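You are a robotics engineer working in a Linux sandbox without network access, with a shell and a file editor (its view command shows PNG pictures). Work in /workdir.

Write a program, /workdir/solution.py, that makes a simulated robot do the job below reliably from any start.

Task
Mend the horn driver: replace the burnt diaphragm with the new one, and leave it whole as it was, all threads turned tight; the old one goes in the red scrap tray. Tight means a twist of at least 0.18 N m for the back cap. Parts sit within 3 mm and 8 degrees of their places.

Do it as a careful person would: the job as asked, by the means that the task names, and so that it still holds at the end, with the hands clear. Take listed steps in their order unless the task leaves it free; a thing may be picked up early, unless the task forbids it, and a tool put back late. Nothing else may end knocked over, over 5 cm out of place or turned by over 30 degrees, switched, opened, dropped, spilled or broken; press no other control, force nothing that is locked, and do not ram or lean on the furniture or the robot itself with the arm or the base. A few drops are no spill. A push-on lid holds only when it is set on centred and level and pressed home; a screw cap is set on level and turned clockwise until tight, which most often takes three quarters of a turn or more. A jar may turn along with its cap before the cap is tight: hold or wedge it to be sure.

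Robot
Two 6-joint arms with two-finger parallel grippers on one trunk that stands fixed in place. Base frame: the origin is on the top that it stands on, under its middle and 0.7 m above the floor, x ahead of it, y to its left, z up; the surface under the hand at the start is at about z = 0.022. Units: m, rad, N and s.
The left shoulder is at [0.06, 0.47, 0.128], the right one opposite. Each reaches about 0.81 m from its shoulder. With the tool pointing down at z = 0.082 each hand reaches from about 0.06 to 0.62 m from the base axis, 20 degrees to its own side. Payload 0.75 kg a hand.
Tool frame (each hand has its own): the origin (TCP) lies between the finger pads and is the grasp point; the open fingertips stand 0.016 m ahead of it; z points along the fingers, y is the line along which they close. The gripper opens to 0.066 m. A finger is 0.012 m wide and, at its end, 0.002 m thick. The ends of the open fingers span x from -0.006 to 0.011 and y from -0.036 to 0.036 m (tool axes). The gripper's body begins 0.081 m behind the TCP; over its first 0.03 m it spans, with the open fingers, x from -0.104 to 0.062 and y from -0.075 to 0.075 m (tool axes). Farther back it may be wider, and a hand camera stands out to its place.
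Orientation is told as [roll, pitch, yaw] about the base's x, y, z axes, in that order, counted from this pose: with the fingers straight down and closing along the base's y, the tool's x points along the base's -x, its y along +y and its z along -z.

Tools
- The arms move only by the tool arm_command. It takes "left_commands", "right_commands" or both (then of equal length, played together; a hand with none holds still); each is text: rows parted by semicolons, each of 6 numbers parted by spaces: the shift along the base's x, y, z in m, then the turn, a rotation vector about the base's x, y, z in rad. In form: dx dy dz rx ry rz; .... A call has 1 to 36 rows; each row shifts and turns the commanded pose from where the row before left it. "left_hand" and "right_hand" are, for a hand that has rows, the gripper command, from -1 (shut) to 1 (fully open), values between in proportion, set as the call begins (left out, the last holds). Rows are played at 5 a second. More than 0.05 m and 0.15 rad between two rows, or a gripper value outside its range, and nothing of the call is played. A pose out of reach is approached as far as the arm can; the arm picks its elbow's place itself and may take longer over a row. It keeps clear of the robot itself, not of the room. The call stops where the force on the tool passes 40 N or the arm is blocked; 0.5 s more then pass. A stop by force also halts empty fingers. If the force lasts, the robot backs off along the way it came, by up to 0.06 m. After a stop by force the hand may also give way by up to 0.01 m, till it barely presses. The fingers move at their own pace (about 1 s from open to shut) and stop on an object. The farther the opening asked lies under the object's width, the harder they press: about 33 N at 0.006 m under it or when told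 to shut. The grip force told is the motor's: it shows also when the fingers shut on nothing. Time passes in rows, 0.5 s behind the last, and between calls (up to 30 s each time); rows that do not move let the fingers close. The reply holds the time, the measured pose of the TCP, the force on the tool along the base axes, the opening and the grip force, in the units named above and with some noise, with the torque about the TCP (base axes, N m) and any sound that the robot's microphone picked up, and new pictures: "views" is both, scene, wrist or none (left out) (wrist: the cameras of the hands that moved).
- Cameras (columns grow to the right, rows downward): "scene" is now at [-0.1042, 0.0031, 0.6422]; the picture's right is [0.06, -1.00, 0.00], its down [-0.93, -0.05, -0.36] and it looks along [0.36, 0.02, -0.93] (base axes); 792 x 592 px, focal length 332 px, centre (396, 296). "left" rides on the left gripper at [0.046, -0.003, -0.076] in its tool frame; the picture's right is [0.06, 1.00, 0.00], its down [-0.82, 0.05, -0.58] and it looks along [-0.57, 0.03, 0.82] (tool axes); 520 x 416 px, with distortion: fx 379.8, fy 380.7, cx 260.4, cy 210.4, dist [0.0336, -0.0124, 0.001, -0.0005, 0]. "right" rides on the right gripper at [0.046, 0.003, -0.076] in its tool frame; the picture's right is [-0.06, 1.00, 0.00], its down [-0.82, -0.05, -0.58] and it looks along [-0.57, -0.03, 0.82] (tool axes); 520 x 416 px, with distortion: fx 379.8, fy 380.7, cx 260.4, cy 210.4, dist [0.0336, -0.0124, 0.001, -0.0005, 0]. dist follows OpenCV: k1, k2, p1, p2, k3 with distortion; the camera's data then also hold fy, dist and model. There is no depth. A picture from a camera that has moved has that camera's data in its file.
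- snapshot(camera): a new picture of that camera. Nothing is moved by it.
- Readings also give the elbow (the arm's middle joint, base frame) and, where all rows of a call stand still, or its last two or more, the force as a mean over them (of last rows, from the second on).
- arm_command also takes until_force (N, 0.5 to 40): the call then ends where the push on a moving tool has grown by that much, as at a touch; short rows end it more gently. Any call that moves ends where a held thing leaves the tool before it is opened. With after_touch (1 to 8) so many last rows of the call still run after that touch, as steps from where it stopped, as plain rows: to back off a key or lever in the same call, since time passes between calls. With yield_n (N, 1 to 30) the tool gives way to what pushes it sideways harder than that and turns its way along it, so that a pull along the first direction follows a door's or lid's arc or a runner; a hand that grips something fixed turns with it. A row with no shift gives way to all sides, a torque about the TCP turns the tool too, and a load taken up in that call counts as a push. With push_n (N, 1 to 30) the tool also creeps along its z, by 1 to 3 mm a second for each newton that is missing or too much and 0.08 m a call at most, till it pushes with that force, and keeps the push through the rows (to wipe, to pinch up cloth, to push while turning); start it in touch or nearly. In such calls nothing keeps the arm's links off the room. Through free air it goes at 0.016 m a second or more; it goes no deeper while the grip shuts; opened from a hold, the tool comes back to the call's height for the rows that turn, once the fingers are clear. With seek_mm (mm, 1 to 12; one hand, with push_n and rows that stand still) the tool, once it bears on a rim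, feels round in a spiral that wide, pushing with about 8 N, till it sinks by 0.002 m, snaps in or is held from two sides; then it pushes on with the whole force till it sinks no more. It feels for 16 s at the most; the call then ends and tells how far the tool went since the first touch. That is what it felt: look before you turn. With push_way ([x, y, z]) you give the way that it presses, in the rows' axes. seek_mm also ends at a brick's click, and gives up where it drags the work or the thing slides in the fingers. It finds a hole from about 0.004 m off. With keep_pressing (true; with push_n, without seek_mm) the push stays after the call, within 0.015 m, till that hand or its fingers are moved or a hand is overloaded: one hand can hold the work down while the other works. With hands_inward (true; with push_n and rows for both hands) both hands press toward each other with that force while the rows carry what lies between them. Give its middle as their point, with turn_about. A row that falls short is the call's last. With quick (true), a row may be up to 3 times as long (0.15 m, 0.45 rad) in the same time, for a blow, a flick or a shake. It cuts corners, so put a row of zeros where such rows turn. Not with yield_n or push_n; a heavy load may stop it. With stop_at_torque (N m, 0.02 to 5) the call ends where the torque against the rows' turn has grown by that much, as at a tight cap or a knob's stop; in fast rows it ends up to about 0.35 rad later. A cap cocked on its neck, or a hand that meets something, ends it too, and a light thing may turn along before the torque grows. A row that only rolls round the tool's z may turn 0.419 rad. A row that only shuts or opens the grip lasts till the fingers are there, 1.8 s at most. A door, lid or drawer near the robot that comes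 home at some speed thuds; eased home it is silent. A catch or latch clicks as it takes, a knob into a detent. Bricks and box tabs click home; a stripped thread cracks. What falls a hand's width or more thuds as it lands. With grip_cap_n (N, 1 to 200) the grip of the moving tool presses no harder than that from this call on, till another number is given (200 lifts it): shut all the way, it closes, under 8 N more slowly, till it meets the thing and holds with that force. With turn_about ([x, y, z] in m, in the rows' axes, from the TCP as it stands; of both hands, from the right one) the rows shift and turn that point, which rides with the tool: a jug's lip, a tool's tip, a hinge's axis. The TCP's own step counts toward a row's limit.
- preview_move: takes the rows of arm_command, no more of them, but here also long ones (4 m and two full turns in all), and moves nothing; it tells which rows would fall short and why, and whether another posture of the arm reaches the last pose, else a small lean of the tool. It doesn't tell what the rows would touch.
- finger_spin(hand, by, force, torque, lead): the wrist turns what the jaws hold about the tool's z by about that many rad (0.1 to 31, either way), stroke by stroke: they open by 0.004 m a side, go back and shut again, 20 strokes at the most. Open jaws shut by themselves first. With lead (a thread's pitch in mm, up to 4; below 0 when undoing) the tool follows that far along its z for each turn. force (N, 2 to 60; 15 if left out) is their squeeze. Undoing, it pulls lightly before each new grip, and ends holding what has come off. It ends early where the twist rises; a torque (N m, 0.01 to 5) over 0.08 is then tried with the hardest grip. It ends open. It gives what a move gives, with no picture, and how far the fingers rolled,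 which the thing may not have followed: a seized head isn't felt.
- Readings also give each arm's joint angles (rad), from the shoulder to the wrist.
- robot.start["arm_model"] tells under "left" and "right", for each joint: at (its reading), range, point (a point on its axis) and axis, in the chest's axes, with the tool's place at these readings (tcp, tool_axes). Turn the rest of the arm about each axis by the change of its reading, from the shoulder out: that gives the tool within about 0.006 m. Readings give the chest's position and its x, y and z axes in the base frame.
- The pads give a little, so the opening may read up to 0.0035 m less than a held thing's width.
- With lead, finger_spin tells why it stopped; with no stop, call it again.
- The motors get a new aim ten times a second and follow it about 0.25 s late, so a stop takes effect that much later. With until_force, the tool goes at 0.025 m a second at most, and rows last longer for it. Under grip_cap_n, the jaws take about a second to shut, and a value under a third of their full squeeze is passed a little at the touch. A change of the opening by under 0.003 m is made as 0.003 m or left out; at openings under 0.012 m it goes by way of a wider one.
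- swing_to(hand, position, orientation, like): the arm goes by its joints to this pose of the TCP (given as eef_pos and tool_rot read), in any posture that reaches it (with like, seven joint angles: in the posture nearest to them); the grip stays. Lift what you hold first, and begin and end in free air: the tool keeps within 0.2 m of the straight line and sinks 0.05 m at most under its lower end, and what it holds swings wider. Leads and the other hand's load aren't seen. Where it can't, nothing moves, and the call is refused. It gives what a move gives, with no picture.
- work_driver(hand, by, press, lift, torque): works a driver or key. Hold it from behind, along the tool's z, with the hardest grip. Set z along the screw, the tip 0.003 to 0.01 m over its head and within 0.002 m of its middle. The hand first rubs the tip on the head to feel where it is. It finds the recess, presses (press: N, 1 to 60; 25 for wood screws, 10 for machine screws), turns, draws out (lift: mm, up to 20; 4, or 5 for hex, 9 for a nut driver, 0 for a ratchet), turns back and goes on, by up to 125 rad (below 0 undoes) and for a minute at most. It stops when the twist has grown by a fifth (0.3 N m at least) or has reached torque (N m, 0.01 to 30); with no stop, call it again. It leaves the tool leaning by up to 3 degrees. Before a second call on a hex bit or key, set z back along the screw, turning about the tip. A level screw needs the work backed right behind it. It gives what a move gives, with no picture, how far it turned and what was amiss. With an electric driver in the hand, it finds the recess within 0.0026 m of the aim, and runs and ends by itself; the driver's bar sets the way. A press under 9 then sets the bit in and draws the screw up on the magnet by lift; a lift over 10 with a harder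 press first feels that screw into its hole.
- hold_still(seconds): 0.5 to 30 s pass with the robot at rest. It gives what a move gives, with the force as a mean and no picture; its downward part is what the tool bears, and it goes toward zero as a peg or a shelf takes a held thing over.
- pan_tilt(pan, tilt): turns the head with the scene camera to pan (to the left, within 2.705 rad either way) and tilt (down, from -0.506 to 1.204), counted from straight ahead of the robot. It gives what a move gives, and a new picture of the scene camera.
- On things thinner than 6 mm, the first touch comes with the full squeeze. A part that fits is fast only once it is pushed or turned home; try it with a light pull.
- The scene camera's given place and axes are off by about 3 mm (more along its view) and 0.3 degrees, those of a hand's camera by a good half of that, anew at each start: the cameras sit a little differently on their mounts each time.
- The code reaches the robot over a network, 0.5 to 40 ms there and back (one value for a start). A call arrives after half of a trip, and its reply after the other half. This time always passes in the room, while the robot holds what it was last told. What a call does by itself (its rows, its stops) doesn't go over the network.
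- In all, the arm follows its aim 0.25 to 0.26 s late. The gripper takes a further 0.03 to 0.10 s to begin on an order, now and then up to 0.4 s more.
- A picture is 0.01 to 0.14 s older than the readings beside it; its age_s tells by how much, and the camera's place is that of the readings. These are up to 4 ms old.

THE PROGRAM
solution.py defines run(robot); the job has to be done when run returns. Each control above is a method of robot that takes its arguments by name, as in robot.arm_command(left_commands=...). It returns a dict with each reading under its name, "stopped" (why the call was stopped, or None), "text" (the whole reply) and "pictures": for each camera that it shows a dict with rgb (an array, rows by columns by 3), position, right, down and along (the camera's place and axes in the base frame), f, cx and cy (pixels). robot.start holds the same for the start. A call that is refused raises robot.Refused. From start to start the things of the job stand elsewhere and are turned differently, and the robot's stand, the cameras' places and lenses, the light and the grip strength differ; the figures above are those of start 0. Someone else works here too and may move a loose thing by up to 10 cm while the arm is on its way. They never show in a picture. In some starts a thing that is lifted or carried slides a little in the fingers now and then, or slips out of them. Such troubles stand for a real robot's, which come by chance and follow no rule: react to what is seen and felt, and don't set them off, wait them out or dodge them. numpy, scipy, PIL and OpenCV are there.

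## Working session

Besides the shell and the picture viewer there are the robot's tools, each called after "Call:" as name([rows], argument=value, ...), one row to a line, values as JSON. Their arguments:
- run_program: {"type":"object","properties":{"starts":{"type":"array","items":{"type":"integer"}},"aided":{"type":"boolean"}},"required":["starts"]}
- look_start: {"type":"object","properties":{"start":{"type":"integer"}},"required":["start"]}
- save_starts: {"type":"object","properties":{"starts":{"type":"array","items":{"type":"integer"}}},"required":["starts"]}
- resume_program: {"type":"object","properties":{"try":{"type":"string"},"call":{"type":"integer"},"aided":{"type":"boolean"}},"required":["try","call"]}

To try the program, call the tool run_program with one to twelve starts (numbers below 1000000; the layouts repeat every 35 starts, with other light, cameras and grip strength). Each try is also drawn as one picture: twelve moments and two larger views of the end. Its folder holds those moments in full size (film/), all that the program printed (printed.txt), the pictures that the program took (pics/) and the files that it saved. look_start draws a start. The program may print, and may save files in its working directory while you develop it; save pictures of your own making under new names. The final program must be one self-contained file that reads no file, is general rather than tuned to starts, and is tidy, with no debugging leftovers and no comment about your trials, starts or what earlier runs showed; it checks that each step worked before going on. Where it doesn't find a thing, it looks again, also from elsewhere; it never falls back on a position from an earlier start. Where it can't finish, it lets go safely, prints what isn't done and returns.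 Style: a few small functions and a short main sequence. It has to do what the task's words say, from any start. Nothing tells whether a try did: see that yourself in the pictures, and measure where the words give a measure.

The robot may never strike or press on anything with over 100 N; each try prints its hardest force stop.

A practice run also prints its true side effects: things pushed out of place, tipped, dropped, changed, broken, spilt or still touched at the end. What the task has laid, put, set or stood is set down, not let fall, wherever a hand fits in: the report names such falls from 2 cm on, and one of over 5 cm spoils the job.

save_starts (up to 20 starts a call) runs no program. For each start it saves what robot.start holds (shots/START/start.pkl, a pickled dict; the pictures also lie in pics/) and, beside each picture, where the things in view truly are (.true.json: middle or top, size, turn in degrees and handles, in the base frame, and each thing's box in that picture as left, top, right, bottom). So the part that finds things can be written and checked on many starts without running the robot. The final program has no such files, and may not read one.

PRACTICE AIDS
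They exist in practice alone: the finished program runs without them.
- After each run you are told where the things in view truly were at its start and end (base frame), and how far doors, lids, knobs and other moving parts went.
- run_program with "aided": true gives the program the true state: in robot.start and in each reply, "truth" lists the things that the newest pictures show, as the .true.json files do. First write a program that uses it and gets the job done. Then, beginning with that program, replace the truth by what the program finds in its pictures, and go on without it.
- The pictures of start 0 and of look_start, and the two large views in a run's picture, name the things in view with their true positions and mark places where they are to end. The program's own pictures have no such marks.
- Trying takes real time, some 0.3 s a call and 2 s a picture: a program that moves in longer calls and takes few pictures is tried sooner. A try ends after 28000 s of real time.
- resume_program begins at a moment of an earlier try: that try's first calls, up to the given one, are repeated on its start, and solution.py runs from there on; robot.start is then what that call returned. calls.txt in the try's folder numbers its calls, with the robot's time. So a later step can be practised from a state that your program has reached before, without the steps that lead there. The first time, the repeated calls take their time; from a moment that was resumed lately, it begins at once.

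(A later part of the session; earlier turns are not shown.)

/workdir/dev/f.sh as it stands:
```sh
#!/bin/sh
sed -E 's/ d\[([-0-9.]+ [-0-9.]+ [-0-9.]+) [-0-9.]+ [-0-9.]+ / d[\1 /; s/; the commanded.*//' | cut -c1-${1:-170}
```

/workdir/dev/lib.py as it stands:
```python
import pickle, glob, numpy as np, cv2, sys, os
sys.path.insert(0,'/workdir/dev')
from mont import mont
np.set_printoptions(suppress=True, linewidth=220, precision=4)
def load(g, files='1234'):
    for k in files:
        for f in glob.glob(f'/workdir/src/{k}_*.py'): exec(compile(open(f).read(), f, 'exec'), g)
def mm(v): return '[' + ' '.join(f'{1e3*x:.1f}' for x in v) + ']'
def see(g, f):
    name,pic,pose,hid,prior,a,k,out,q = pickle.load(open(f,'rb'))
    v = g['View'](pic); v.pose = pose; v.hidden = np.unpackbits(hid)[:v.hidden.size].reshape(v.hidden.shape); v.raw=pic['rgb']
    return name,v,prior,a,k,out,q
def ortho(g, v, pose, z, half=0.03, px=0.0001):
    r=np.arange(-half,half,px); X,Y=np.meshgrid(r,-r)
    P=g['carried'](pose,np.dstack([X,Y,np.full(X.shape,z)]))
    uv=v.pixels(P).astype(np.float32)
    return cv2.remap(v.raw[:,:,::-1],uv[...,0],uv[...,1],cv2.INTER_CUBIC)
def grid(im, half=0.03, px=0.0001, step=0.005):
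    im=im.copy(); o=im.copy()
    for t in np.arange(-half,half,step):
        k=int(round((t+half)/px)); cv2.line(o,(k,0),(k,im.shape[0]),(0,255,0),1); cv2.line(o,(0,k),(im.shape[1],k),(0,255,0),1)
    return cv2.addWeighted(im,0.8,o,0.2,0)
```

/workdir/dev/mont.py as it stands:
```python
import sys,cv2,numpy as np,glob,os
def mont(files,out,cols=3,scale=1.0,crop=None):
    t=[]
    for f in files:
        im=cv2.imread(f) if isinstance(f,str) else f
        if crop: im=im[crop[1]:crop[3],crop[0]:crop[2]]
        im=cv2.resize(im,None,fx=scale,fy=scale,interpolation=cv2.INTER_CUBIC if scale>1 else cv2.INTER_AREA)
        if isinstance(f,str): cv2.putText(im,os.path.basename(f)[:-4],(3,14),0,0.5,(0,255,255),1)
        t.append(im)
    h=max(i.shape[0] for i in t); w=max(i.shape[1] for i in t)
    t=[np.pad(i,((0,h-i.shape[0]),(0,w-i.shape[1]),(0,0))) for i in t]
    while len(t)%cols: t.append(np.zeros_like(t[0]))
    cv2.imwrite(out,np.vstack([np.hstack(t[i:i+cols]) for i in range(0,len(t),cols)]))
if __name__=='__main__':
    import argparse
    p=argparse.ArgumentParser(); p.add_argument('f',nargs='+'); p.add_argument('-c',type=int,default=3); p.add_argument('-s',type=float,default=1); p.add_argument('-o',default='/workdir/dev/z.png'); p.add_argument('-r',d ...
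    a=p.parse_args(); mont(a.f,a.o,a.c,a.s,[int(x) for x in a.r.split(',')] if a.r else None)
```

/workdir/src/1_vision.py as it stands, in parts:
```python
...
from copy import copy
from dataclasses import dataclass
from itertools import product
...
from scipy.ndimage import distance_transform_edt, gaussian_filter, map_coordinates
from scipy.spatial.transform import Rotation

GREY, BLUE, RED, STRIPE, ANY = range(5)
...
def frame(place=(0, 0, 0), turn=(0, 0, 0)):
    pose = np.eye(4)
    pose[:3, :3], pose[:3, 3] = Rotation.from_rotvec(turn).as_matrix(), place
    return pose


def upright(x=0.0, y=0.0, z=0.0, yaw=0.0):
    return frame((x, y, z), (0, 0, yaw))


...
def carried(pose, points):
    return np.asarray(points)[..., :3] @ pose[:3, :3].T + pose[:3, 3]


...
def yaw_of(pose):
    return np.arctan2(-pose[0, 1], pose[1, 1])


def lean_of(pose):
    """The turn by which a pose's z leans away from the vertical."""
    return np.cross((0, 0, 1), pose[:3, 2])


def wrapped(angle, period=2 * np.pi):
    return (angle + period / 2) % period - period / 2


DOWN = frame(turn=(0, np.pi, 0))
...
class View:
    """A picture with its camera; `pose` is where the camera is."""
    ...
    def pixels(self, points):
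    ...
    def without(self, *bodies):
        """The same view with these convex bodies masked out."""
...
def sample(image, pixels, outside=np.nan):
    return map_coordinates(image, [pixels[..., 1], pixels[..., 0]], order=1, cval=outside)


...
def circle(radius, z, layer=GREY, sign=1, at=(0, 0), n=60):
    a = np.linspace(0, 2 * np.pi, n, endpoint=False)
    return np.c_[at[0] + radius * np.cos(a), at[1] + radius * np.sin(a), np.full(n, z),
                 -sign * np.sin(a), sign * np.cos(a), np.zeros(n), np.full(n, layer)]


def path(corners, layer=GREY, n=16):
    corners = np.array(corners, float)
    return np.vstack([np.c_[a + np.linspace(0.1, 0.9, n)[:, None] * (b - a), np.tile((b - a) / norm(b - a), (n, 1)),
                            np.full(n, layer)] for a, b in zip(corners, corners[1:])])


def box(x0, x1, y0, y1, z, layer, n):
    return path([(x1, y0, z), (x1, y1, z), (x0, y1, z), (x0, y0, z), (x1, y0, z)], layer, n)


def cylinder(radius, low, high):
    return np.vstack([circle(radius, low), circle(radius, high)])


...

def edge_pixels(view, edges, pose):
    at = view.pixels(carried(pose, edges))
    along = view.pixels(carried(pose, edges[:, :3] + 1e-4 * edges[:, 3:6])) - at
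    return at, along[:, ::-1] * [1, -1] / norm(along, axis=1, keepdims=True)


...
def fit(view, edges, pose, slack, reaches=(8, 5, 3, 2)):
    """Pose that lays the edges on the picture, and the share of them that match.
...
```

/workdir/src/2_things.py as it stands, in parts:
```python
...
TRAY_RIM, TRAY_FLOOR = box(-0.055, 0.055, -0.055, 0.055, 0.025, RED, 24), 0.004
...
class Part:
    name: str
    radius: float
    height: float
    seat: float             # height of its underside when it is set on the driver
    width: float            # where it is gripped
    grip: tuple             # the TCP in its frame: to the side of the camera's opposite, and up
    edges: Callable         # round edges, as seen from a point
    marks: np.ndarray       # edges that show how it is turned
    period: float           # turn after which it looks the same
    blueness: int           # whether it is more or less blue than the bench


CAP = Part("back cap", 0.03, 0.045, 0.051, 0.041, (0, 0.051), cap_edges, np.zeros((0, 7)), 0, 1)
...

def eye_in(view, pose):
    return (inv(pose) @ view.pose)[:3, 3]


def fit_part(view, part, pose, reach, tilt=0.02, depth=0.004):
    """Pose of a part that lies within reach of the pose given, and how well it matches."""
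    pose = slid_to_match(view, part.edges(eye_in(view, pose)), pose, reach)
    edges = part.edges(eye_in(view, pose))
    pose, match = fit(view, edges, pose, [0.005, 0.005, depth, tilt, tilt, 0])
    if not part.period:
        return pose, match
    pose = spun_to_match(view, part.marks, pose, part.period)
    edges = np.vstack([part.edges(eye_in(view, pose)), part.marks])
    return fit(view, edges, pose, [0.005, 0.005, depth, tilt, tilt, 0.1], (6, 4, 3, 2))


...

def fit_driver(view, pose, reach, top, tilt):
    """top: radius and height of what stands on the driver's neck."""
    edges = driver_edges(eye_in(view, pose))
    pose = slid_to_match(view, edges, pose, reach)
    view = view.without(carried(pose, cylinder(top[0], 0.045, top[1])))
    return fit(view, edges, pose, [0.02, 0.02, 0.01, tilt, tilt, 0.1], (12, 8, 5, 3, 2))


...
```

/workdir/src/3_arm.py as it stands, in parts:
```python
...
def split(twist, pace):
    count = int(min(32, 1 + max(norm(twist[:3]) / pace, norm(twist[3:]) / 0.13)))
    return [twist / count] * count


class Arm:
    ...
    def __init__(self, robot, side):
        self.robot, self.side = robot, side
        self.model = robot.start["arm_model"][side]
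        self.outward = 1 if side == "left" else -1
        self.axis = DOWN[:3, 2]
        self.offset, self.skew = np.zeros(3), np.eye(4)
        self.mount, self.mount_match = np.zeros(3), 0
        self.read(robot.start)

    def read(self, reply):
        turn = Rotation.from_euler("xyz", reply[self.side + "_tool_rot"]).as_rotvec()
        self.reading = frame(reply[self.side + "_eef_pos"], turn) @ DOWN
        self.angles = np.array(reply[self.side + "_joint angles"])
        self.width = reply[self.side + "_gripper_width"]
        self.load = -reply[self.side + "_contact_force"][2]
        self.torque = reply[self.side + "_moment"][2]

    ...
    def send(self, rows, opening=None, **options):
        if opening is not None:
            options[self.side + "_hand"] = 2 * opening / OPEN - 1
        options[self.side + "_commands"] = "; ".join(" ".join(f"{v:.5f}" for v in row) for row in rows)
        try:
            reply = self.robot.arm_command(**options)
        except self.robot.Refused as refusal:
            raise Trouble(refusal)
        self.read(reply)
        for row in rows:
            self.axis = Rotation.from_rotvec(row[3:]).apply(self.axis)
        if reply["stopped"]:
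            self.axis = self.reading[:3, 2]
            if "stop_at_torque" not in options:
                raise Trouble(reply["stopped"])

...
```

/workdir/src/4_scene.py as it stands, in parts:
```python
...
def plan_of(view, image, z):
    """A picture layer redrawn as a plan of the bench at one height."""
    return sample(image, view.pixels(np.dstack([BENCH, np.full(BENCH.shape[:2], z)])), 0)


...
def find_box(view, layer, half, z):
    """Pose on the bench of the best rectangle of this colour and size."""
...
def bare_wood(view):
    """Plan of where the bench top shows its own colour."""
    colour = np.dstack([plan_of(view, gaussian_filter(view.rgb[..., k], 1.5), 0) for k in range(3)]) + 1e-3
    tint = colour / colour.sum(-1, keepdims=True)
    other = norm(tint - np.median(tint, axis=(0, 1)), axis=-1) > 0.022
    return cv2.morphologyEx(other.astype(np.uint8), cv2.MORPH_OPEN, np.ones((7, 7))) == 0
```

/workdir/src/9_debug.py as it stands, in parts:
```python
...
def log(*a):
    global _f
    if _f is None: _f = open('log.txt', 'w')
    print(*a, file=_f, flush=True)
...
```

```bash
cd /workdir; sed -n '/def tighten/,/^def run/p' dev/src_016/5_job.py; grep -n -A14 'def roll' dev/src_016/3_arm.py; awk '/CAP 0.046/{n++} n>=2' runs/016_start4/log.txt | grep -v '^ *T' | sh dev/f.sh 130 | head -50
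```

```text
    def tighten(self):
        arm = self.right
        arm.roll(STROKE / 2 - arm.wrist(arm.pose))
        yaw, height = arm.yaw(), CAP_FREE
        for _ in range(8):
            height = self.take_cap(arm, yaw, height)
            free = np.clip((height - CAP.seat) / PITCH * 2 * np.pi - 1.5, 0, STROKE)
            log('   CAP', height, free)
            arm.bear(0.002)
            if free > 0.3:
                arm.roll(-free, -free / (2 * np.pi) * PITCH)
            if free < STROKE - 1:
                for k in range(int((STROKE - free) / 0.08)):
                    arm.send([np.r_[0, 0, 0, arm.aim[:, 2] * 0.08], STILL, STILL, STILL])
                    if abs(_S['rec'][-1][3]['right_moment'][2]) > 0.45: break
                arm.bear(-0.002)
                arm.grip(OPEN); self.see(self.see_driver(arm), CAP, self.driver @ upright(z=CAP.seat))
                return
            arm.bear(-0.002)
            arm.grip(OPEN)
            arm.roll(free)


def run(robot):
95:    def roll(self, angle, rise=0.0, pace=0.4, **options):
96-        """Turn about the wrist's own axis, anticlockwise as seen from above."""
97-        count = int(abs(angle) / pace) + 1
98-        self.send([np.r_[-self.aim[:, 2] * rise, -self.aim[:, 2] * angle] / count] * count + [STILL], **options)
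99-
100-    def bear(self, depth):
101-        """Aim this much lower (or higher), with the joints' friction taken up."""
102-        shift = np.array([0, 0, -depth, 0, 0, 0])
103-        self.send([shift + self.lead(np.linalg.solve(self.jacobian(), shift))])
104-
105-    def grip(self, opening):
106-        self.send([STILL] * 4, opening)
107-
108-    def yaw(self):
109-        return yaw_of(self.pose)
```

```bash
cd /workdir; cat > dev/t1.py <<'E'
from lib import *
import json
load(globals())
ims=[]
for f in sorted(glob.glob('/workdir/runs/017_start*/scene00*.pkl')):
    s=int(f.split('start')[1].split('/')[0])
    v=View(pickle.load(open(f,'rb')))
    t=[t for t in json.load(open(f'/workdir/shots/{s}/pics/000_scene.true.json'))['things'] if t['name']=='scrap'][0]
    a=find_box(v,RED,(0.055,0.055),0.025)
    b,q=fit(v,TRAY_RIM,a,[0.005,0.005,0,0,0,0.1],(3,2))
    e=lambda p:(mm(p[:2,3]-t['top'][:2]),round(wrapped(yaw_of(p)-np.radians(t['yaw']),np.pi/2),3))
    print(s,t['top'],t['yaw'],*e(a),*e(b),round(q,2))
    if len(ims)<6:
        P=np.dstack([plan_of(v,v.rgb[...,k],0) for k in (2,1,0)]); P=(np.clip(P*0.5,0,1)**.7*255).astype(np.uint8)
        P[~bare_wood(v)]=P[~bare_wood(v)]*0.6+np.array([100,0,100])
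        ims.append(cv2.resize(P[::-1,::-1],None,fx=2,fy=2))
mont(ims,'/workdir/dev/z.png',2,1)
E
python dev/t1.py
```

```text
12 [0.118, -0.224, 0.004] -57.0 [-2.0 2.0] -0.047 [0.1 -0.5] -0.019 0.55
13 [0.066, -0.225, 0.004] -105.0 [-4.0 1.0] -0.03 [-3.0 1.2] -0.008 0.83
14 [0.064, -0.138, 0.004] -89.0 [2.0 2.0] -0.017 [1.1 1.3] 0.006 0.88
15 [0.127, -0.22, 0.004] -123.0 [3.0 0.0] -0.016 [4.0 -0.3] 0.001 0.92
16 [0.141, -0.249, 0.004] -85.0 [3.0 3.0] -0.008 [2.5 2.5] -0.004 0.76
17 [0.077, -0.145, 0.004] -100.0 [1.0 5.0] 0.033 [2.1 5.5] -0.006 0.92
18 [0.111, -0.265, 0.004] -84.0 [1.0 1.0] -0.026 [1.3 4.1] -0.023 0.53
19 [0.058, -0.25, 0.004] -88.0 [0.0 2.0] 0.044 [-0.1 -0.1] 0.023 0.66
20 [0.125, -0.246, 0.004] -119.0 [3.0 0.0] -0.015 [4.6 -1.2] -0.002 0.83
4 [0.127, -0.25, 0.004] -81.0 [-1.0 2.0] -0.007 [-1.1 -0.1] -0.0 0.67
6 [0.126, -0.244, 0.004] -99.0 [2.0 4.0] 0.015 [3.3 3.5] 0.005 0.74
7 [0.074, -0.237, 0.004] -107.0 [0.0 1.0] 0.005 [1.2 1.5] 0.001 0.93
```

View /workdir/dev/z.png

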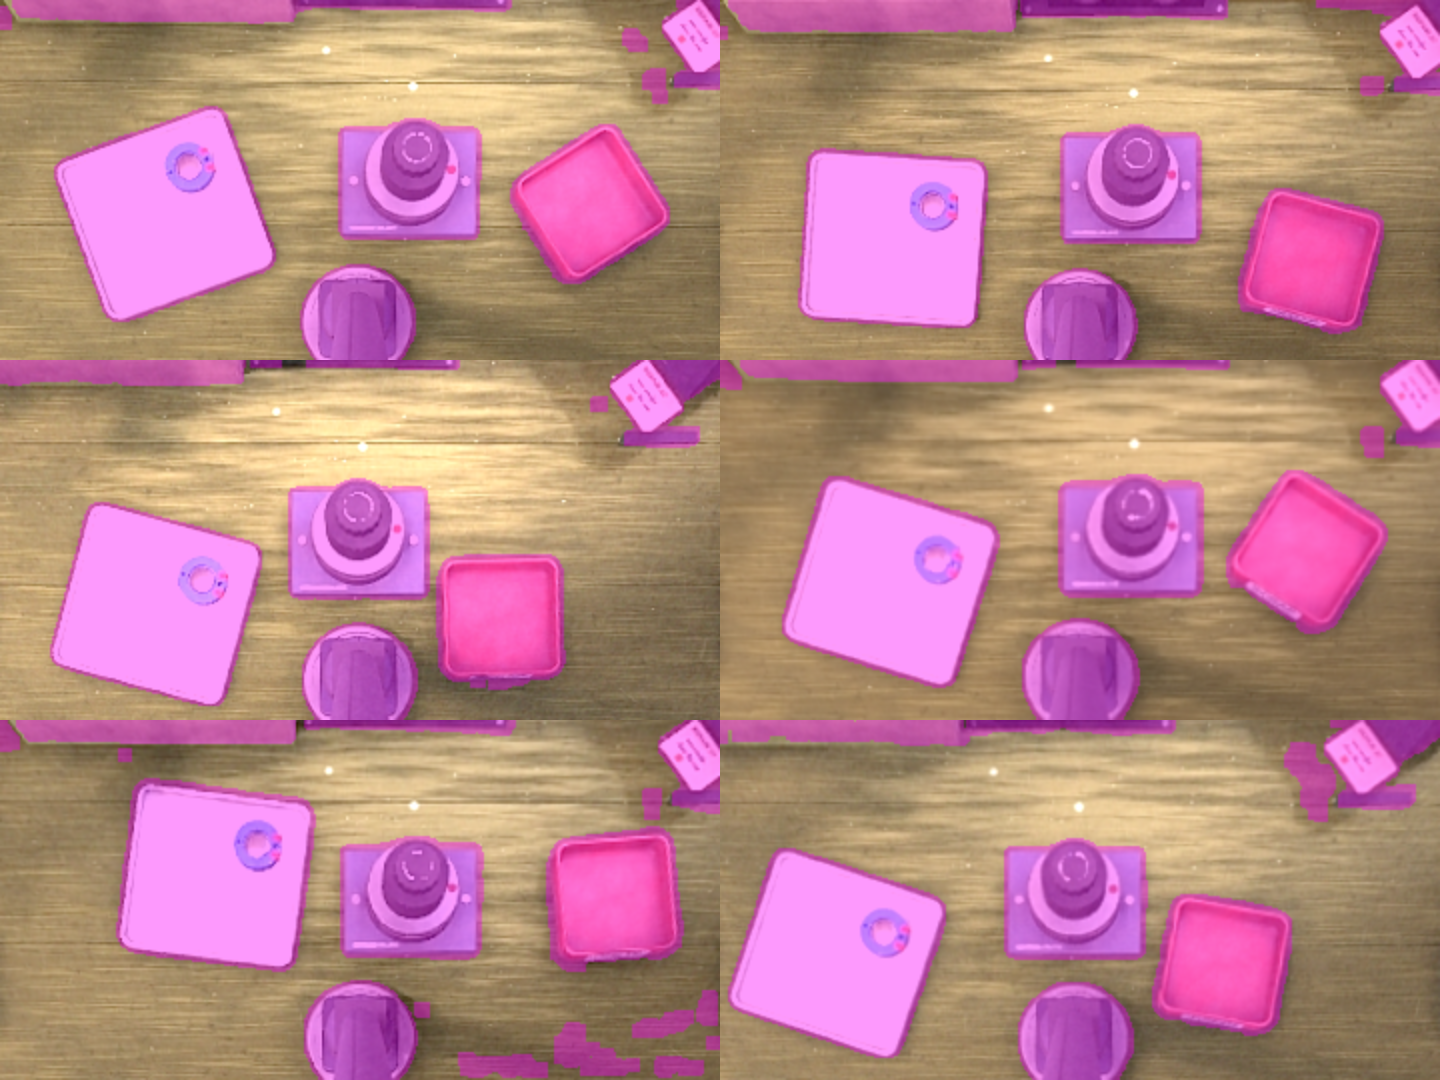

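```bash
cd /workdir; cat > dev/t2.py <<'E'
from lib import *
import json,re
load(globals())
for d in sorted(glob.glob('/workdir/runs/017_start*')):
    L=open(d+'/log.txt').read().split('\n')
    ks=[i for i,l in enumerate(L) if 'TRAY' in l]
    if not ks: continue
    n=int(L[ks[0]-1].split()[0])
    name,v,prior,a,k,out,q=see(globals(),f'{d}/see{n:03d}_bur.pkl')
    sc=[f for f in sorted(glob.glob(d+'/scene*.pkl')) if int(f[-7:-4])<n][-1]
    tray=find_box(View(pickle.load(open(sc,'rb'))),RED,(0.055,0.055),0.025)
    v=v.without(carried(out,cylinder(0.0245,0,0.01)))
    res=[]
    for sh in [(0,0),(0.02,0),(-0.02,0),(0,0.02),(0,-0.02),(0.04,0),(-0.04,0),(0,0.04),(0,-0.04)]:
        at=v.pixels(carried(frame((*sh,0))@tray,box(-0.045,0.045,-0.045,0.045,0.025,RED,24)))
        vis=sample(v.hidden,at,1)==0
        r=sample(v.colours[0],at[vis])/sample(v.colours[1],at[vis])
        res.append(round(float(np.mean(r>1.45)),2))
        if sh==(0,0): pr=np.percentile(r,[0,10,50]).round(2); nv=vis.sum()
        if sh==(0.04,0): pw=np.percentile(r,[10,25]).round(2)
    print(d[-8:],L[ks[0]][8:13],nv,pr,pw,res)
E
python dev/t2.py
```

```text
_start12 1.0 [ 43 [2.24 2.36 3.1 ] [1.21 1.22] [1.0, 0.41, 0.49, 0.75, 0.52, 0.55, 0.41, 0.35, 0.5]
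_start14 1.0 [ 51 [1.7  1.79 3.2 ] [1.91 2.02] [1.0, 1.0, 0.78, 0.87, 0.79, 1.0, 0.65, 0.83, 0.88]
_start15 1.0 [ 45 [1.97 2.8  3.21] [1.29 1.29] [1.0, 1.0, 0.5, 0.5, 0.46, 0.5, 0.38, 0.41, 0.6]
_start16 1.0 [ 53 [2.1  2.29 2.92] [1.25 1.88] [1.0, 0.56, 0.88, 0.75, 1.0, 0.77, 0.8, 0.59, 1.0]
_start17 1.0 [ 46 [1.84 1.99 3.17] [1.95 2.2 ] [1.0, 1.0, 0.74, 0.84, 0.75, 1.0, 0.61, 0.76, 0.8]
_start18 1.0 [ 49 [2.02 2.16 3.29] [1.94 2.05] [1.0, 0.84, 0.83, 0.78, 1.0, 0.9, 0.72, 0.67, 1.0]
_start19 1.0 [ 50 [1.94 2.17 3.47] [1.96 2.12] [1.0, 1.0, 0.8, 0.84, 0.8, 1.0, 0.62, 0.8, 0.83]
_start20 1.0 [ 48 [1.94 2.   2.96] [1.2  1.21] [1.0, 1.0, 0.76, 0.88, 0.5, 0.5, 0.38, 0.44, 0.64]
7_start4 1.0 [ 49 [2.04 2.25 3.24] [1.28 2.01] [1.0, 0.67, 0.88, 0.77, 1.0, 0.83, 0.79, 0.65, 1.0]
7_start7 0.241 45 [1.97 2.23 3.11] [1.26 1.27] [1.0, 1.0, 0.61, 0.63, 0.54, 0.43, 0.37, 0.44, 0.67]
```

```bash
cd /workdir; grep -n -A12 '## inspect' runs/017_start6/log.txt | grep -E 'inspect|see back' | awk '/inspect/{print; n=0; next} n++<1' | head -8 | cut -c1-140;  grep -n -A12 '## inspect' runs/017_start13/log.txt | grep -E 'inspect|see back' | awk '/inspect/{print; n=0; next} n++<1' | head -8| cut -c1-140; grep -c 'rque=0.30' runs/017*/log.txt; grep -h 'rque=0.30' runs/017*/log.txt | grep stopped | sh dev/f.sh 200 | head -20
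```

```text
138:## inspect back cap [245.3 -90.1 85.2]
145-   90 see back cap q 0.19 [229.9 -97.2 2.2] tilt[-24.4 54.9] yaw -0.001 moved [-15.4 -7.1 0.2]
155:## inspect back cap [236.0 -140.0 0.0]
160-   94 see back cap q 0.38 [219.6 -132.8 3.9] tilt[-3.6 110.9] yaw -0.000 moved [-16.4 7.2 1.9]
170:## inspect back cap [116.0 -86.0 0.0]
177-   100 see back cap q 0.15 [101.7 -106.0 1.6] tilt[46.9 25.5] yaw 0.001 moved [-14.3 -20.0 -0.4]
187:## inspect back cap [164.0 -2.0 0.0]
194-   106 see back cap q 0.17 [134.8 36.4 2.0] tilt[16.0 -68.0] yaw -0.001 moved [-29.2 38.4 -0.0]
137:## inspect back cap [136.7 -48.1 75.4]
145-   91 see back cap q 1.00 [136.6 -49.9 50.2] tilt[-2.8 4.3] yaw 0.004 moved [0.2 0.2 -0.8]
227:## inspect back cap [251.9 -106.8 84.6]
234-   150 see back cap q 0.14 [246.7 -86.7 -1.9] tilt[-26.3 -4.3] yaw 0.000 moved [-5.2 20.1 -3.9]
244:## inspect back cap [206.0 -192.0 0.0]
251-   156 see back cap q 0.41 [198.4 -179.3 5.3] tilt[-87.3 67.0] yaw -0.003 moved [-7.6 12.7 3.3]
261:## inspect back cap [110.0 -90.0 0.0]
266-   160 see back cap q 0.20 [143.4 -76.9 -6.2] tilt[12.5 -46.1] yaw -0.000 moved [33.4 13.1 -8.2]
runs/017_start12/log.txt:20
runs/017_start13/log.txt:0
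runs/017_start14/log.txt:20
runs/017_start15/log.txt:20
runs/017_start16/log.txt:16
runs/017_start17/log.txt:20
runs/017_start18/log.txt:16
runs/017_start19/log.txt:16
runs/017_start20/log.txt:20
runs/017_start4/log.txt:4
runs/017_start6/log.txt:0
runs/017_start7/log.txt:20
```

```bash
cd /workdir; python - <<'E'
import sys; sys.path.insert(0,'dev')
from lib import *
load(globals())
ims=[]
for f in ['runs/017_start6/see094_bac.pkl','runs/017_start13/see156_bac.pkl']:
    name,v,prior,a,k,out,q=see(globals(),f)
    ims.append(cv2.resize((255*(v.raw[:,:,::-1]/255)**.7).astype(np.uint8),None,fx=1.5,fy=1.5,interpolation=cv2.INTER_CUBIC))
mont(ims,'dev/z.png',2,1)
E
```

```text
(no output)
```

View /workdir/dev/z.png

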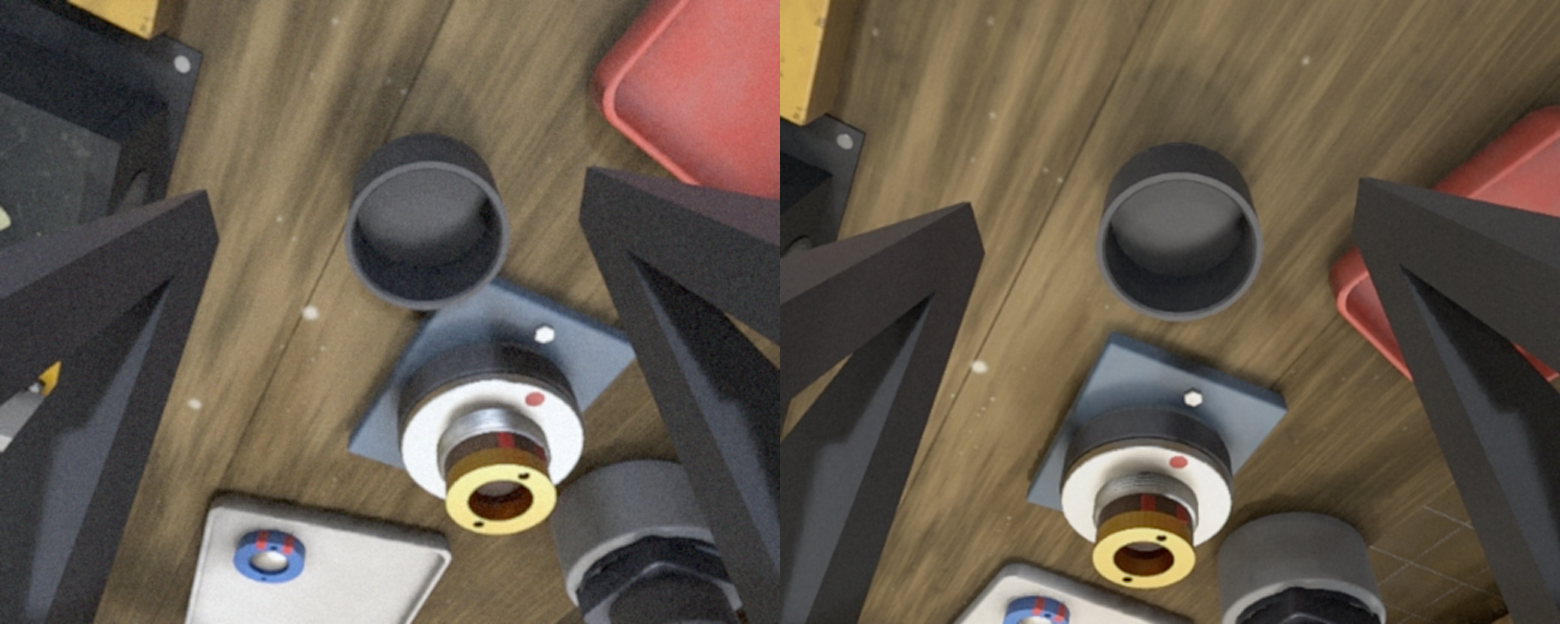

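```bash
cd /workdir; python - <<'E'
import pickle
m,rec=pickle.load(open('runs/017_start6/rec.pkl','rb'))
print(m['right']['range'])
print(rec[78][0], list(rec[78][3].keys()))
E
head -3 runs/005_start0/calls.txt | cut -c1-200; grep -n -i 'arm_model' runs/005_start0/solution.py runs/008_start0/solution.py | head; grep -h 'TRAY\|SEATED' runs/017_start4/log.txt; grep -E '^[0-9]+ .*d\[0.0 0.0 (0.0|-0.0|-[0-9.]+) 0.0 0.0|rque' runs/016_start4/log.txt | tail -5 | cut -c1-150; grep -E ' -80\.0\]| -79\.9\]' runs/016_start1/log.txt | sh dev/f.sh 140 | tail -24
```

```text
[[-3.05433, 3.05433], [-1.81514, 1.22173], [0.0, 0.0], [0.03491, 3.10669], [-3.05433, 3.05433], [-1.8326, 2.19911], [-3.05433, 3.05433]]
79 ['stopped', 'text', 'clock', 'left_eef_pos', 'left_tool_rot', 'left_contact_force', 'left_moment', 'left_gripper_width', 'left_grip_force', 'left_joint angles', 'left_elbow', 'right_eef_pos', 'right_tool_rot', 'right_contact_force', 'right_moment', 'right_gripper_width', 'right_grip_force', 'right_joint angles', 'right_elbow', "right joints allow a turn about the tool's z of", 'chest position', 'chest axes', 'head pan, tilt', 'stopped in row 6 (right hand)']
1 2.6 s arm_command
2 4.7 s arm_command
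3 6.7 s arm_command
   TRAY 1.0 [-0.9 -0.1 -0.1 -1.3 0.7 1.7]
   SEATED [-0.0 -0.4 0.4 -2.5 -1.8 5.1]
   SEATED [0.1 0.4 -0.2 4.3 6.6 0.1]
   SEATED [-0.6 0.8 0.5 -9.7 -12.4 -0.0]
109 166s r d[0.0 0.0 0.0 0.0 0.0 0.0] hand=0.82 -> [261.4 -14.7 17.9] [32.3 55.6] 2.166 F 2.4 4.8 0.5 Mz 0.03 w 0.0598 0.0 
111 171s r d[0.0 0.0 0.0 0.0 0.0 0.0] hand=1.00 -> [262.0 -14.4 50.2] [30.7 54.5] 2.166 F 1.1 2.0 0.1 Mz 0.02 w 0.0658 0.2 
133 201s r d[0.0 0.0 0.0 0.0 0.0 0.0] hand=-0.09 -> [143.5 -61.9 71.4] [26.4 48.8] 3.133 F 0.8 3.6 -0.2 Mz -0.01 w 0.0444 33.0 
145 218s r d[0.0 0.0 0.0 0.0 0.0 0.0] hand=0.82 -> [131.0 -258.5 21.3] [20.5 48.1] 2.285 F 0.1 1.6 -0.3 Mz -0.02 w 0.0595 0.1 
147 222s r d[0.0 0.0 0.0 0.0 0.0 0.0] hand=1.00 -> [130.9 -258.1 57.7] [21.3 42.5] 2.288 F 0.5 0.2 0.3 Mz 0.04 w 0.0655 0.1 
326 479s r d[0.0 0.0 0.0 -79.9] -> [140.7 -47.8 95.7] [-36.7 3.4] 2.187 F 0.7 0.6 10.1 Mz 0.04 w 0.0403 32.6 
327 481s r d[0.0 0.0 0.0 -79.9] -> [140.6 -47.8 95.7] [-37.5 4.6] 2.103 F 0.8 1.6 10.9 Mz -0.03 w 0.0403 33.2 
328 482s r d[0.0 0.0 0.0 -79.9] -> [140.6 -47.8 95.6] [-37.1 5.2] 2.028 F 0.2 0.0 9.5 Mz 0.06 w 0.0403 33.1 
329 483s r d[0.0 0.0 0.0 -79.9] -> [140.6 -47.8 95.6] [-37.3 4.8] 1.943 F 1.4 -2.0 7.1 Mz 0.07 w 0.0403 33.3 
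330 485s r d[0.0 0.0 0.0 -79.9] -> [140.6 -47.8 95.6] [-37.8 4.2] 1.866 F 0.5 -1.9 7.9 Mz 0.0 w 0.0403 32.1 
331 486s r d[0.0 0.0 0.0 -79.9] -> [140.6 -47.8 95.5] [-37.2 6.2] 1.785 F 0.0 -2.9 5.4 Mz 0.03 w 0.0403 33.2 
332 487s r d[0.0 0.0 0.0 -79.9] -> [140.6 -47.8 95.5] [-38.2 7.0] 1.703 F -0.2 -2.8 6.4 Mz 0.01 w 0.0403 32.9 
333 489s r d[0.0 0.0 0.0 -79.9] -> [140.5 -47.8 95.5] [-37.3 6.2] 1.619 F 1.0 0.8 9.4 Mz 0.0 w 0.0403 32.5 
334 490s r d[0.0 0.0 0.0 -79.9] -> [140.5 -47.7 95.4] [-37.8 8.0] 1.545 F 0.4 -4.2 6.5 Mz 0.02 w 0.0403 32.8 
335 491s r d[0.0 0.0 0.0 -79.9] -> [140.5 -47.7 95.4] [-37.4 7.1] 1.462 F 0.8 -3.2 6.6 Mz 0.02 w 0.0403 33.3 
336 493s r d[0.0 0.0 0.0 -79.9] -> [140.5 -47.7 95.4] [-37.9 9.3] 1.382 F -0.4 -4.1 6.3 Mz 0.03 w 0.0403 33.1 
337 494s r d[0.0 0.0 0.0 -79.9] -> [140.5 -47.7 95.4] [-37.2 8.0] 1.306 F 0.1 -4.0 5.3 Mz 0.01 w 0.0403 33.0 
338 495s r d[0.0 0.0 0.0 -79.9] -> [140.4 -47.8 95.4] [-36.8 9.9] 1.229 F -1.0 -3.6 5.7 Mz 0.05 w 0.0403 33.2 
339 497s r d[0.0 0.0 0.0 -79.9] -> [140.4 -47.8 95.4] [-38.4 9.8] 1.143 F -0.4 1.7 11.5 Mz 0.01 w 0.0403 33.6 
340 498s r d[0.0 0.0 0.0 -79.9] -> [140.4 -47.8 95.4] [-36.3 10.7] 1.07 F -0.3 -1.8 6.9 Mz 0.05 w 0.0403 32.2 
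341 499s r d[0.0 0.0 0.0 -79.9] -> [140.4 -47.8 95.3] [-37.0 11.1] 0.99 F 0.2 -4.2 5.7 Mz 0.04 w 0.0403 32.6 
342 501s r d[0.0 0.0 0.0 -79.9] -> [140.4 -47.7 95.3] [-36.2 10.6] 0.904 F 0.6 -5.4 6.8 Mz 0.03 w 0.0403 33.0 
343 502s r d[0.0 0.0 0.0 -79.9] -> [140.4 -47.7 95.3] [-33.8 12.0] 0.827 F -0.2 -5.1 5.5 Mz 0.05 w 0.0403 33.0 
344 503s r d[0.0 0.0 0.0 -79.9] -> [140.4 -47.7 95.3] [-35.6 11.9] 0.749 F 0.2 -0.8 10.5 Mz 0.02 w 0.0403 32.9 
345 505s r d[0.0 0.0 0.0 -79.9] -> [140.4 -47.7 95.2] [-34.2 12.4] 0.674 F -0.4 -0.6 9.4 Mz 0.08 w 0.0403 33.0 
346 506s r d[0.0 0.0 0.0 -79.9] -> [140.4 -47.7 95.2] [-33.7 12.2] 0.597 F 0.5 -4.8 6.1 Mz 0.09 w 0.0403 33.3 
347 507s r d[0.0 0.0 0.0 -79.9] -> [140.4 -47.7 95.2] [-33.1 13.2] 0.525 F 0.0 -1.6 9.1 Mz 0.2 w 0.0403 32.9 
348 509s r d[0.0 0.0 0.0 -79.9] -> [140.4 -47.7 95.2] [-33.9 12.2] 0.459 F 1.3 -1.2 9.2 Mz 0.24 w 0.0403 32.6 
349 510s r d[0.0 0.0 0.0 -79.9] -> [140.4 -47.7 95.1] [-33.3 12.0] 0.4 F 0.8 -3.1 5.7 Mz 0.51 w 0.0403 32.7 
```

```bash
cd /workdir; cp -r src dev/src_017; python - <<'E'
import re
def sub(f, a, b, n=1):
    s=open(f).read(); assert s.count(a)>=1, (f,a); 
    if n==1: assert s.count(a)==1, (f,a,s.count(a))
    open(f,'w').write(s.replace(a,b))
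V,T,A,S,J=[f'src/{n}' for n in ('1_vision.py','2_things.py','3_arm.py','4_scene.py','5_job.py')]
sub(V,"from scipy.spatial.transform import Rotation","from scipy.spatial import ConvexHull\nfrom scipy.spatial.transform import Rotation")
sub(V,'''def edge_pixels(view''','''def silhouette(body, eye, layer, sign, n=90):
    """Outline of a convex body, given as points, seen from above."""
    corners = body[ConvexHull((body - eye)[:, :2] / (eye - body)[:, 2:]).vertices]
    corners = np.vstack([corners, corners[:1]])
    way = np.r_[0, np.cumsum(norm(np.diff(corners, axis=0), axis=1))]
    points = np.transpose([np.interp(np.linspace(0, way[-1], n + 1), way, column) for column in corners.T])
    steps = np.diff(points, axis=0)
    return np.c_[points[1:] - steps / 2, sign * steps / norm(steps, axis=1, keepdims=True), np.full(n, layer)]


def edge_pixels(view''')
sub(T,'''    blueness: int           # whether it is more or less blue than the bench
''','''    blueness: int           # whether it is more or less blue than the bench
    tilt: float = 0         # how far it lies tipped over, toward its x
''')
sub(T,'''def eye_in(view''','''def tumbled_cap(tilt):
    """The cap lying tipped over, as a part of its own whose origin is below the middle of its wall."""
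    tipped = frame(turn=(0, tilt, 0)) @ upright(z=-0.0155)
    body = carried(tipped, np.vstack([cylinder(0.03, 0, 0.031), circle(0.0205, 0.045)]))
    middle = -body[:, 2].min()
    mouth = [circle(0.0277, 0.045, GREY, -1)] * (tilt == np.pi)
    return replace(CAP, width=0.06, grip=(0, middle + 0.008), tilt=tilt,
                   edges=lambda eye: np.vstack([silhouette(body + (0, 0, middle), eye, BLUE, 1), *mouth]))


TUMBLED = {CAP: [tumbled_cap(tilt) for tilt in (np.pi, 2.17, np.pi / 2)]}


def eye_in(view''')
sub(V,"from dataclasses import dataclass","from dataclasses import dataclass, replace")
sub(T,"[0.005, 0.005, depth, tilt, tilt, 0])","[0.005, 0.005, depth, tilt, tilt, 0.2 * (0 < part.tilt < np.pi)])")
sub(T,'''def fit_driver(''','''def fit_tumbled(view, part, place, reach):
    """The way of lying tipped over that matches a part best, and its pose; None if none does."""
    best, found = 0.65, None
    for lying in TUMBLED.get(part, []):
        for yaw in np.arange(12 if lying.tilt < np.pi else 1) * np.pi / 6:
            pose = fit_part(view, lying, place @ upright(yaw=yaw), reach, 0.08, 0.01)[0]
            pose, match = fit_part(view, lying, pose, 0.002, 0.08, 0.005)
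            if match > best:
                best, found = match, (lying, pose)
    return found


def fit_driver(''')
sub(A,'''        self.axis = DOWN[:3, 2]
''','''        self.axis, self.bearing = DOWN[:3, 2], 0
''')
sub(A,'''            self.axis = self.reading[:3, 2]
''','''            self.axis, self.bearing = self.reading[:3, 2], 0
''')
sub(A,'''        """Aim this much lower (or higher), with the joints' friction taken up."""
        shift = np.array([0, 0, -depth, 0, 0, 0])
''','''        """Press down by aiming this far below where the tool rests, with the joints' friction taken up."""
        shift, self.bearing = np.array([0, 0, self.bearing - depth, 0, 0, 0]), depth
''')
E
cat > dev/t3.py <<'E'
from lib import *
import time
load(globals())
ims=[]
for f in sys.argv[1:]:
    name,v,prior,a,k,out,q=see(globals(),f)
    t=time.time(); r=fit_tumbled(v,CAP,upright(*prior[:2,3],0.002),0.035); t=time.time()-t
    for l in TUMBLED[CAP]:
        best=max(((fit_part(v,l,fit_part(v,l,upright(*prior[:2,3],0.002,y),0.035,0.08,0.01)[0],0.002,0.08,0.005)) for y in np.arange(12 if l.tilt<3 else 1)*np.pi/6),key=lambda r:r[1])
        print(f[-28:],round(l.tilt,2),round(best[1],2),mm(best[0][:3,3]),mm(lean_of(best[0])),round(yaw_of(best[0]),2))
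    print(t, r and r[0].tilt)
    im=np.ascontiguousarray((255*(v.raw[:,:,::-1]/255)**.7).astype(np.uint8))
    if r:
        for u in edge_pixels(v,r[0].edges(eye_in(v,r[1])),r[1])[0]: cv2.circle(im,tuple(np.round(u).astype(int).tolist()),1,(0,255,0),-1)
    ims.append(im)
mont(ims,'/workdir/dev/z.png',3,1)
E
python dev/t3.py runs/017_start6/see094_bac.pkl runs/017_start13/see156_bac.pkl runs/017_start18/see298_bac.pkl runs/017_start6/see100_bac.pkl runs/017_start6/see106_bac.pkl  runs/017_start6/see090_bac.pkl
```

```text
ns/017_start6/see094_bac.pkl 3.14 0.81 [221.2 -134.2 0.3] [4.4 11.4 -0.0] -0.0
ns/017_start6/see094_bac.pkl 2.17 0.64 [222.1 -138.2 -2.7] [-134.9 -14.4 0.0] 1.82
ns/017_start6/see094_bac.pkl 1.57 0.56 [221.7 -132.7 -7.7] [-66.7 -142.1 0.0] -0.71
1.4273180961608887 3.141592653589793
s/017_start13/see156_bac.pkl 3.14 0.93 [198.8 -181.1 1.1] [8.6 7.9 -0.0] -0.0
s/017_start13/see156_bac.pkl 2.17 0.74 [191.9 -195.2 10.1] [-349.9 274.7 0.0] 1.47
s/017_start13/see156_bac.pkl 1.57 0.63 [198.4 -184.1 -5.4] [-269.3 -18.8 0.0] -1.36
1.4553306102752686 3.141592653589793
s/017_start18/see298_bac.pkl 3.14 0.31 [246.4 -155.4 -7.3] [-47.5 14.1 0.0] 0.0
s/017_start18/see298_bac.pkl 2.17 0.73 [263.7 -155.7 -3.3] [-6.5 -523.7 0.0] 2.67
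s/017_start18/see298_bac.pkl 1.57 0.64 [247.7 -154.6 -20.6] [-203.2 -124.5 0.0] -1.13
1.3705289363861084 2.17
ns/017_start6/see100_bac.pkl 3.14 0.26 [148.1 -53.6 9.2] [24.8 100.8 -0.0] 0.0
ns/017_start6/see100_bac.pkl 2.17 0.39 [135.1 -87.1 3.2] [209.8 16.9 -0.0] 1.74
ns/017_start6/see100_bac.pkl 1.57 0.58 [135.8 -98.6 10.8] [115.2 61.5 -0.0] 1.57
1.3680787086486816 None
ns/017_start6/see106_bac.pkl 3.14 0.24 [126.4 21.3 5.7] [-136.4 115.8 0.0] 0.01
ns/017_start6/see106_bac.pkl 2.17 0.56 [168.8 -22.0 16.0] [-228.7 -7.2 0.0] -1.59
ns/017_start6/see106_bac.pkl 1.57 0.59 [177.7 -24.6 6.5] [12.4 119.3 -0.0] -3.14
1.329585075378418 None
ns/017_start6/see090_bac.pkl 3.14 0.21 [217.1 -130.0 -0.4] [-51.9 -1.8 0.0] 0.0
ns/017_start6/see090_bac.pkl 2.17 0.59 [221.1 -133.8 -4.2] [-25.7 -21.9 0.0] -2.67
ns/017_start6/see090_bac.pkl 1.57 0.43 [210.8 -109.5 5.8] [8.4 -12.0 0.0] -2.17
1.3686156272888184 None
```

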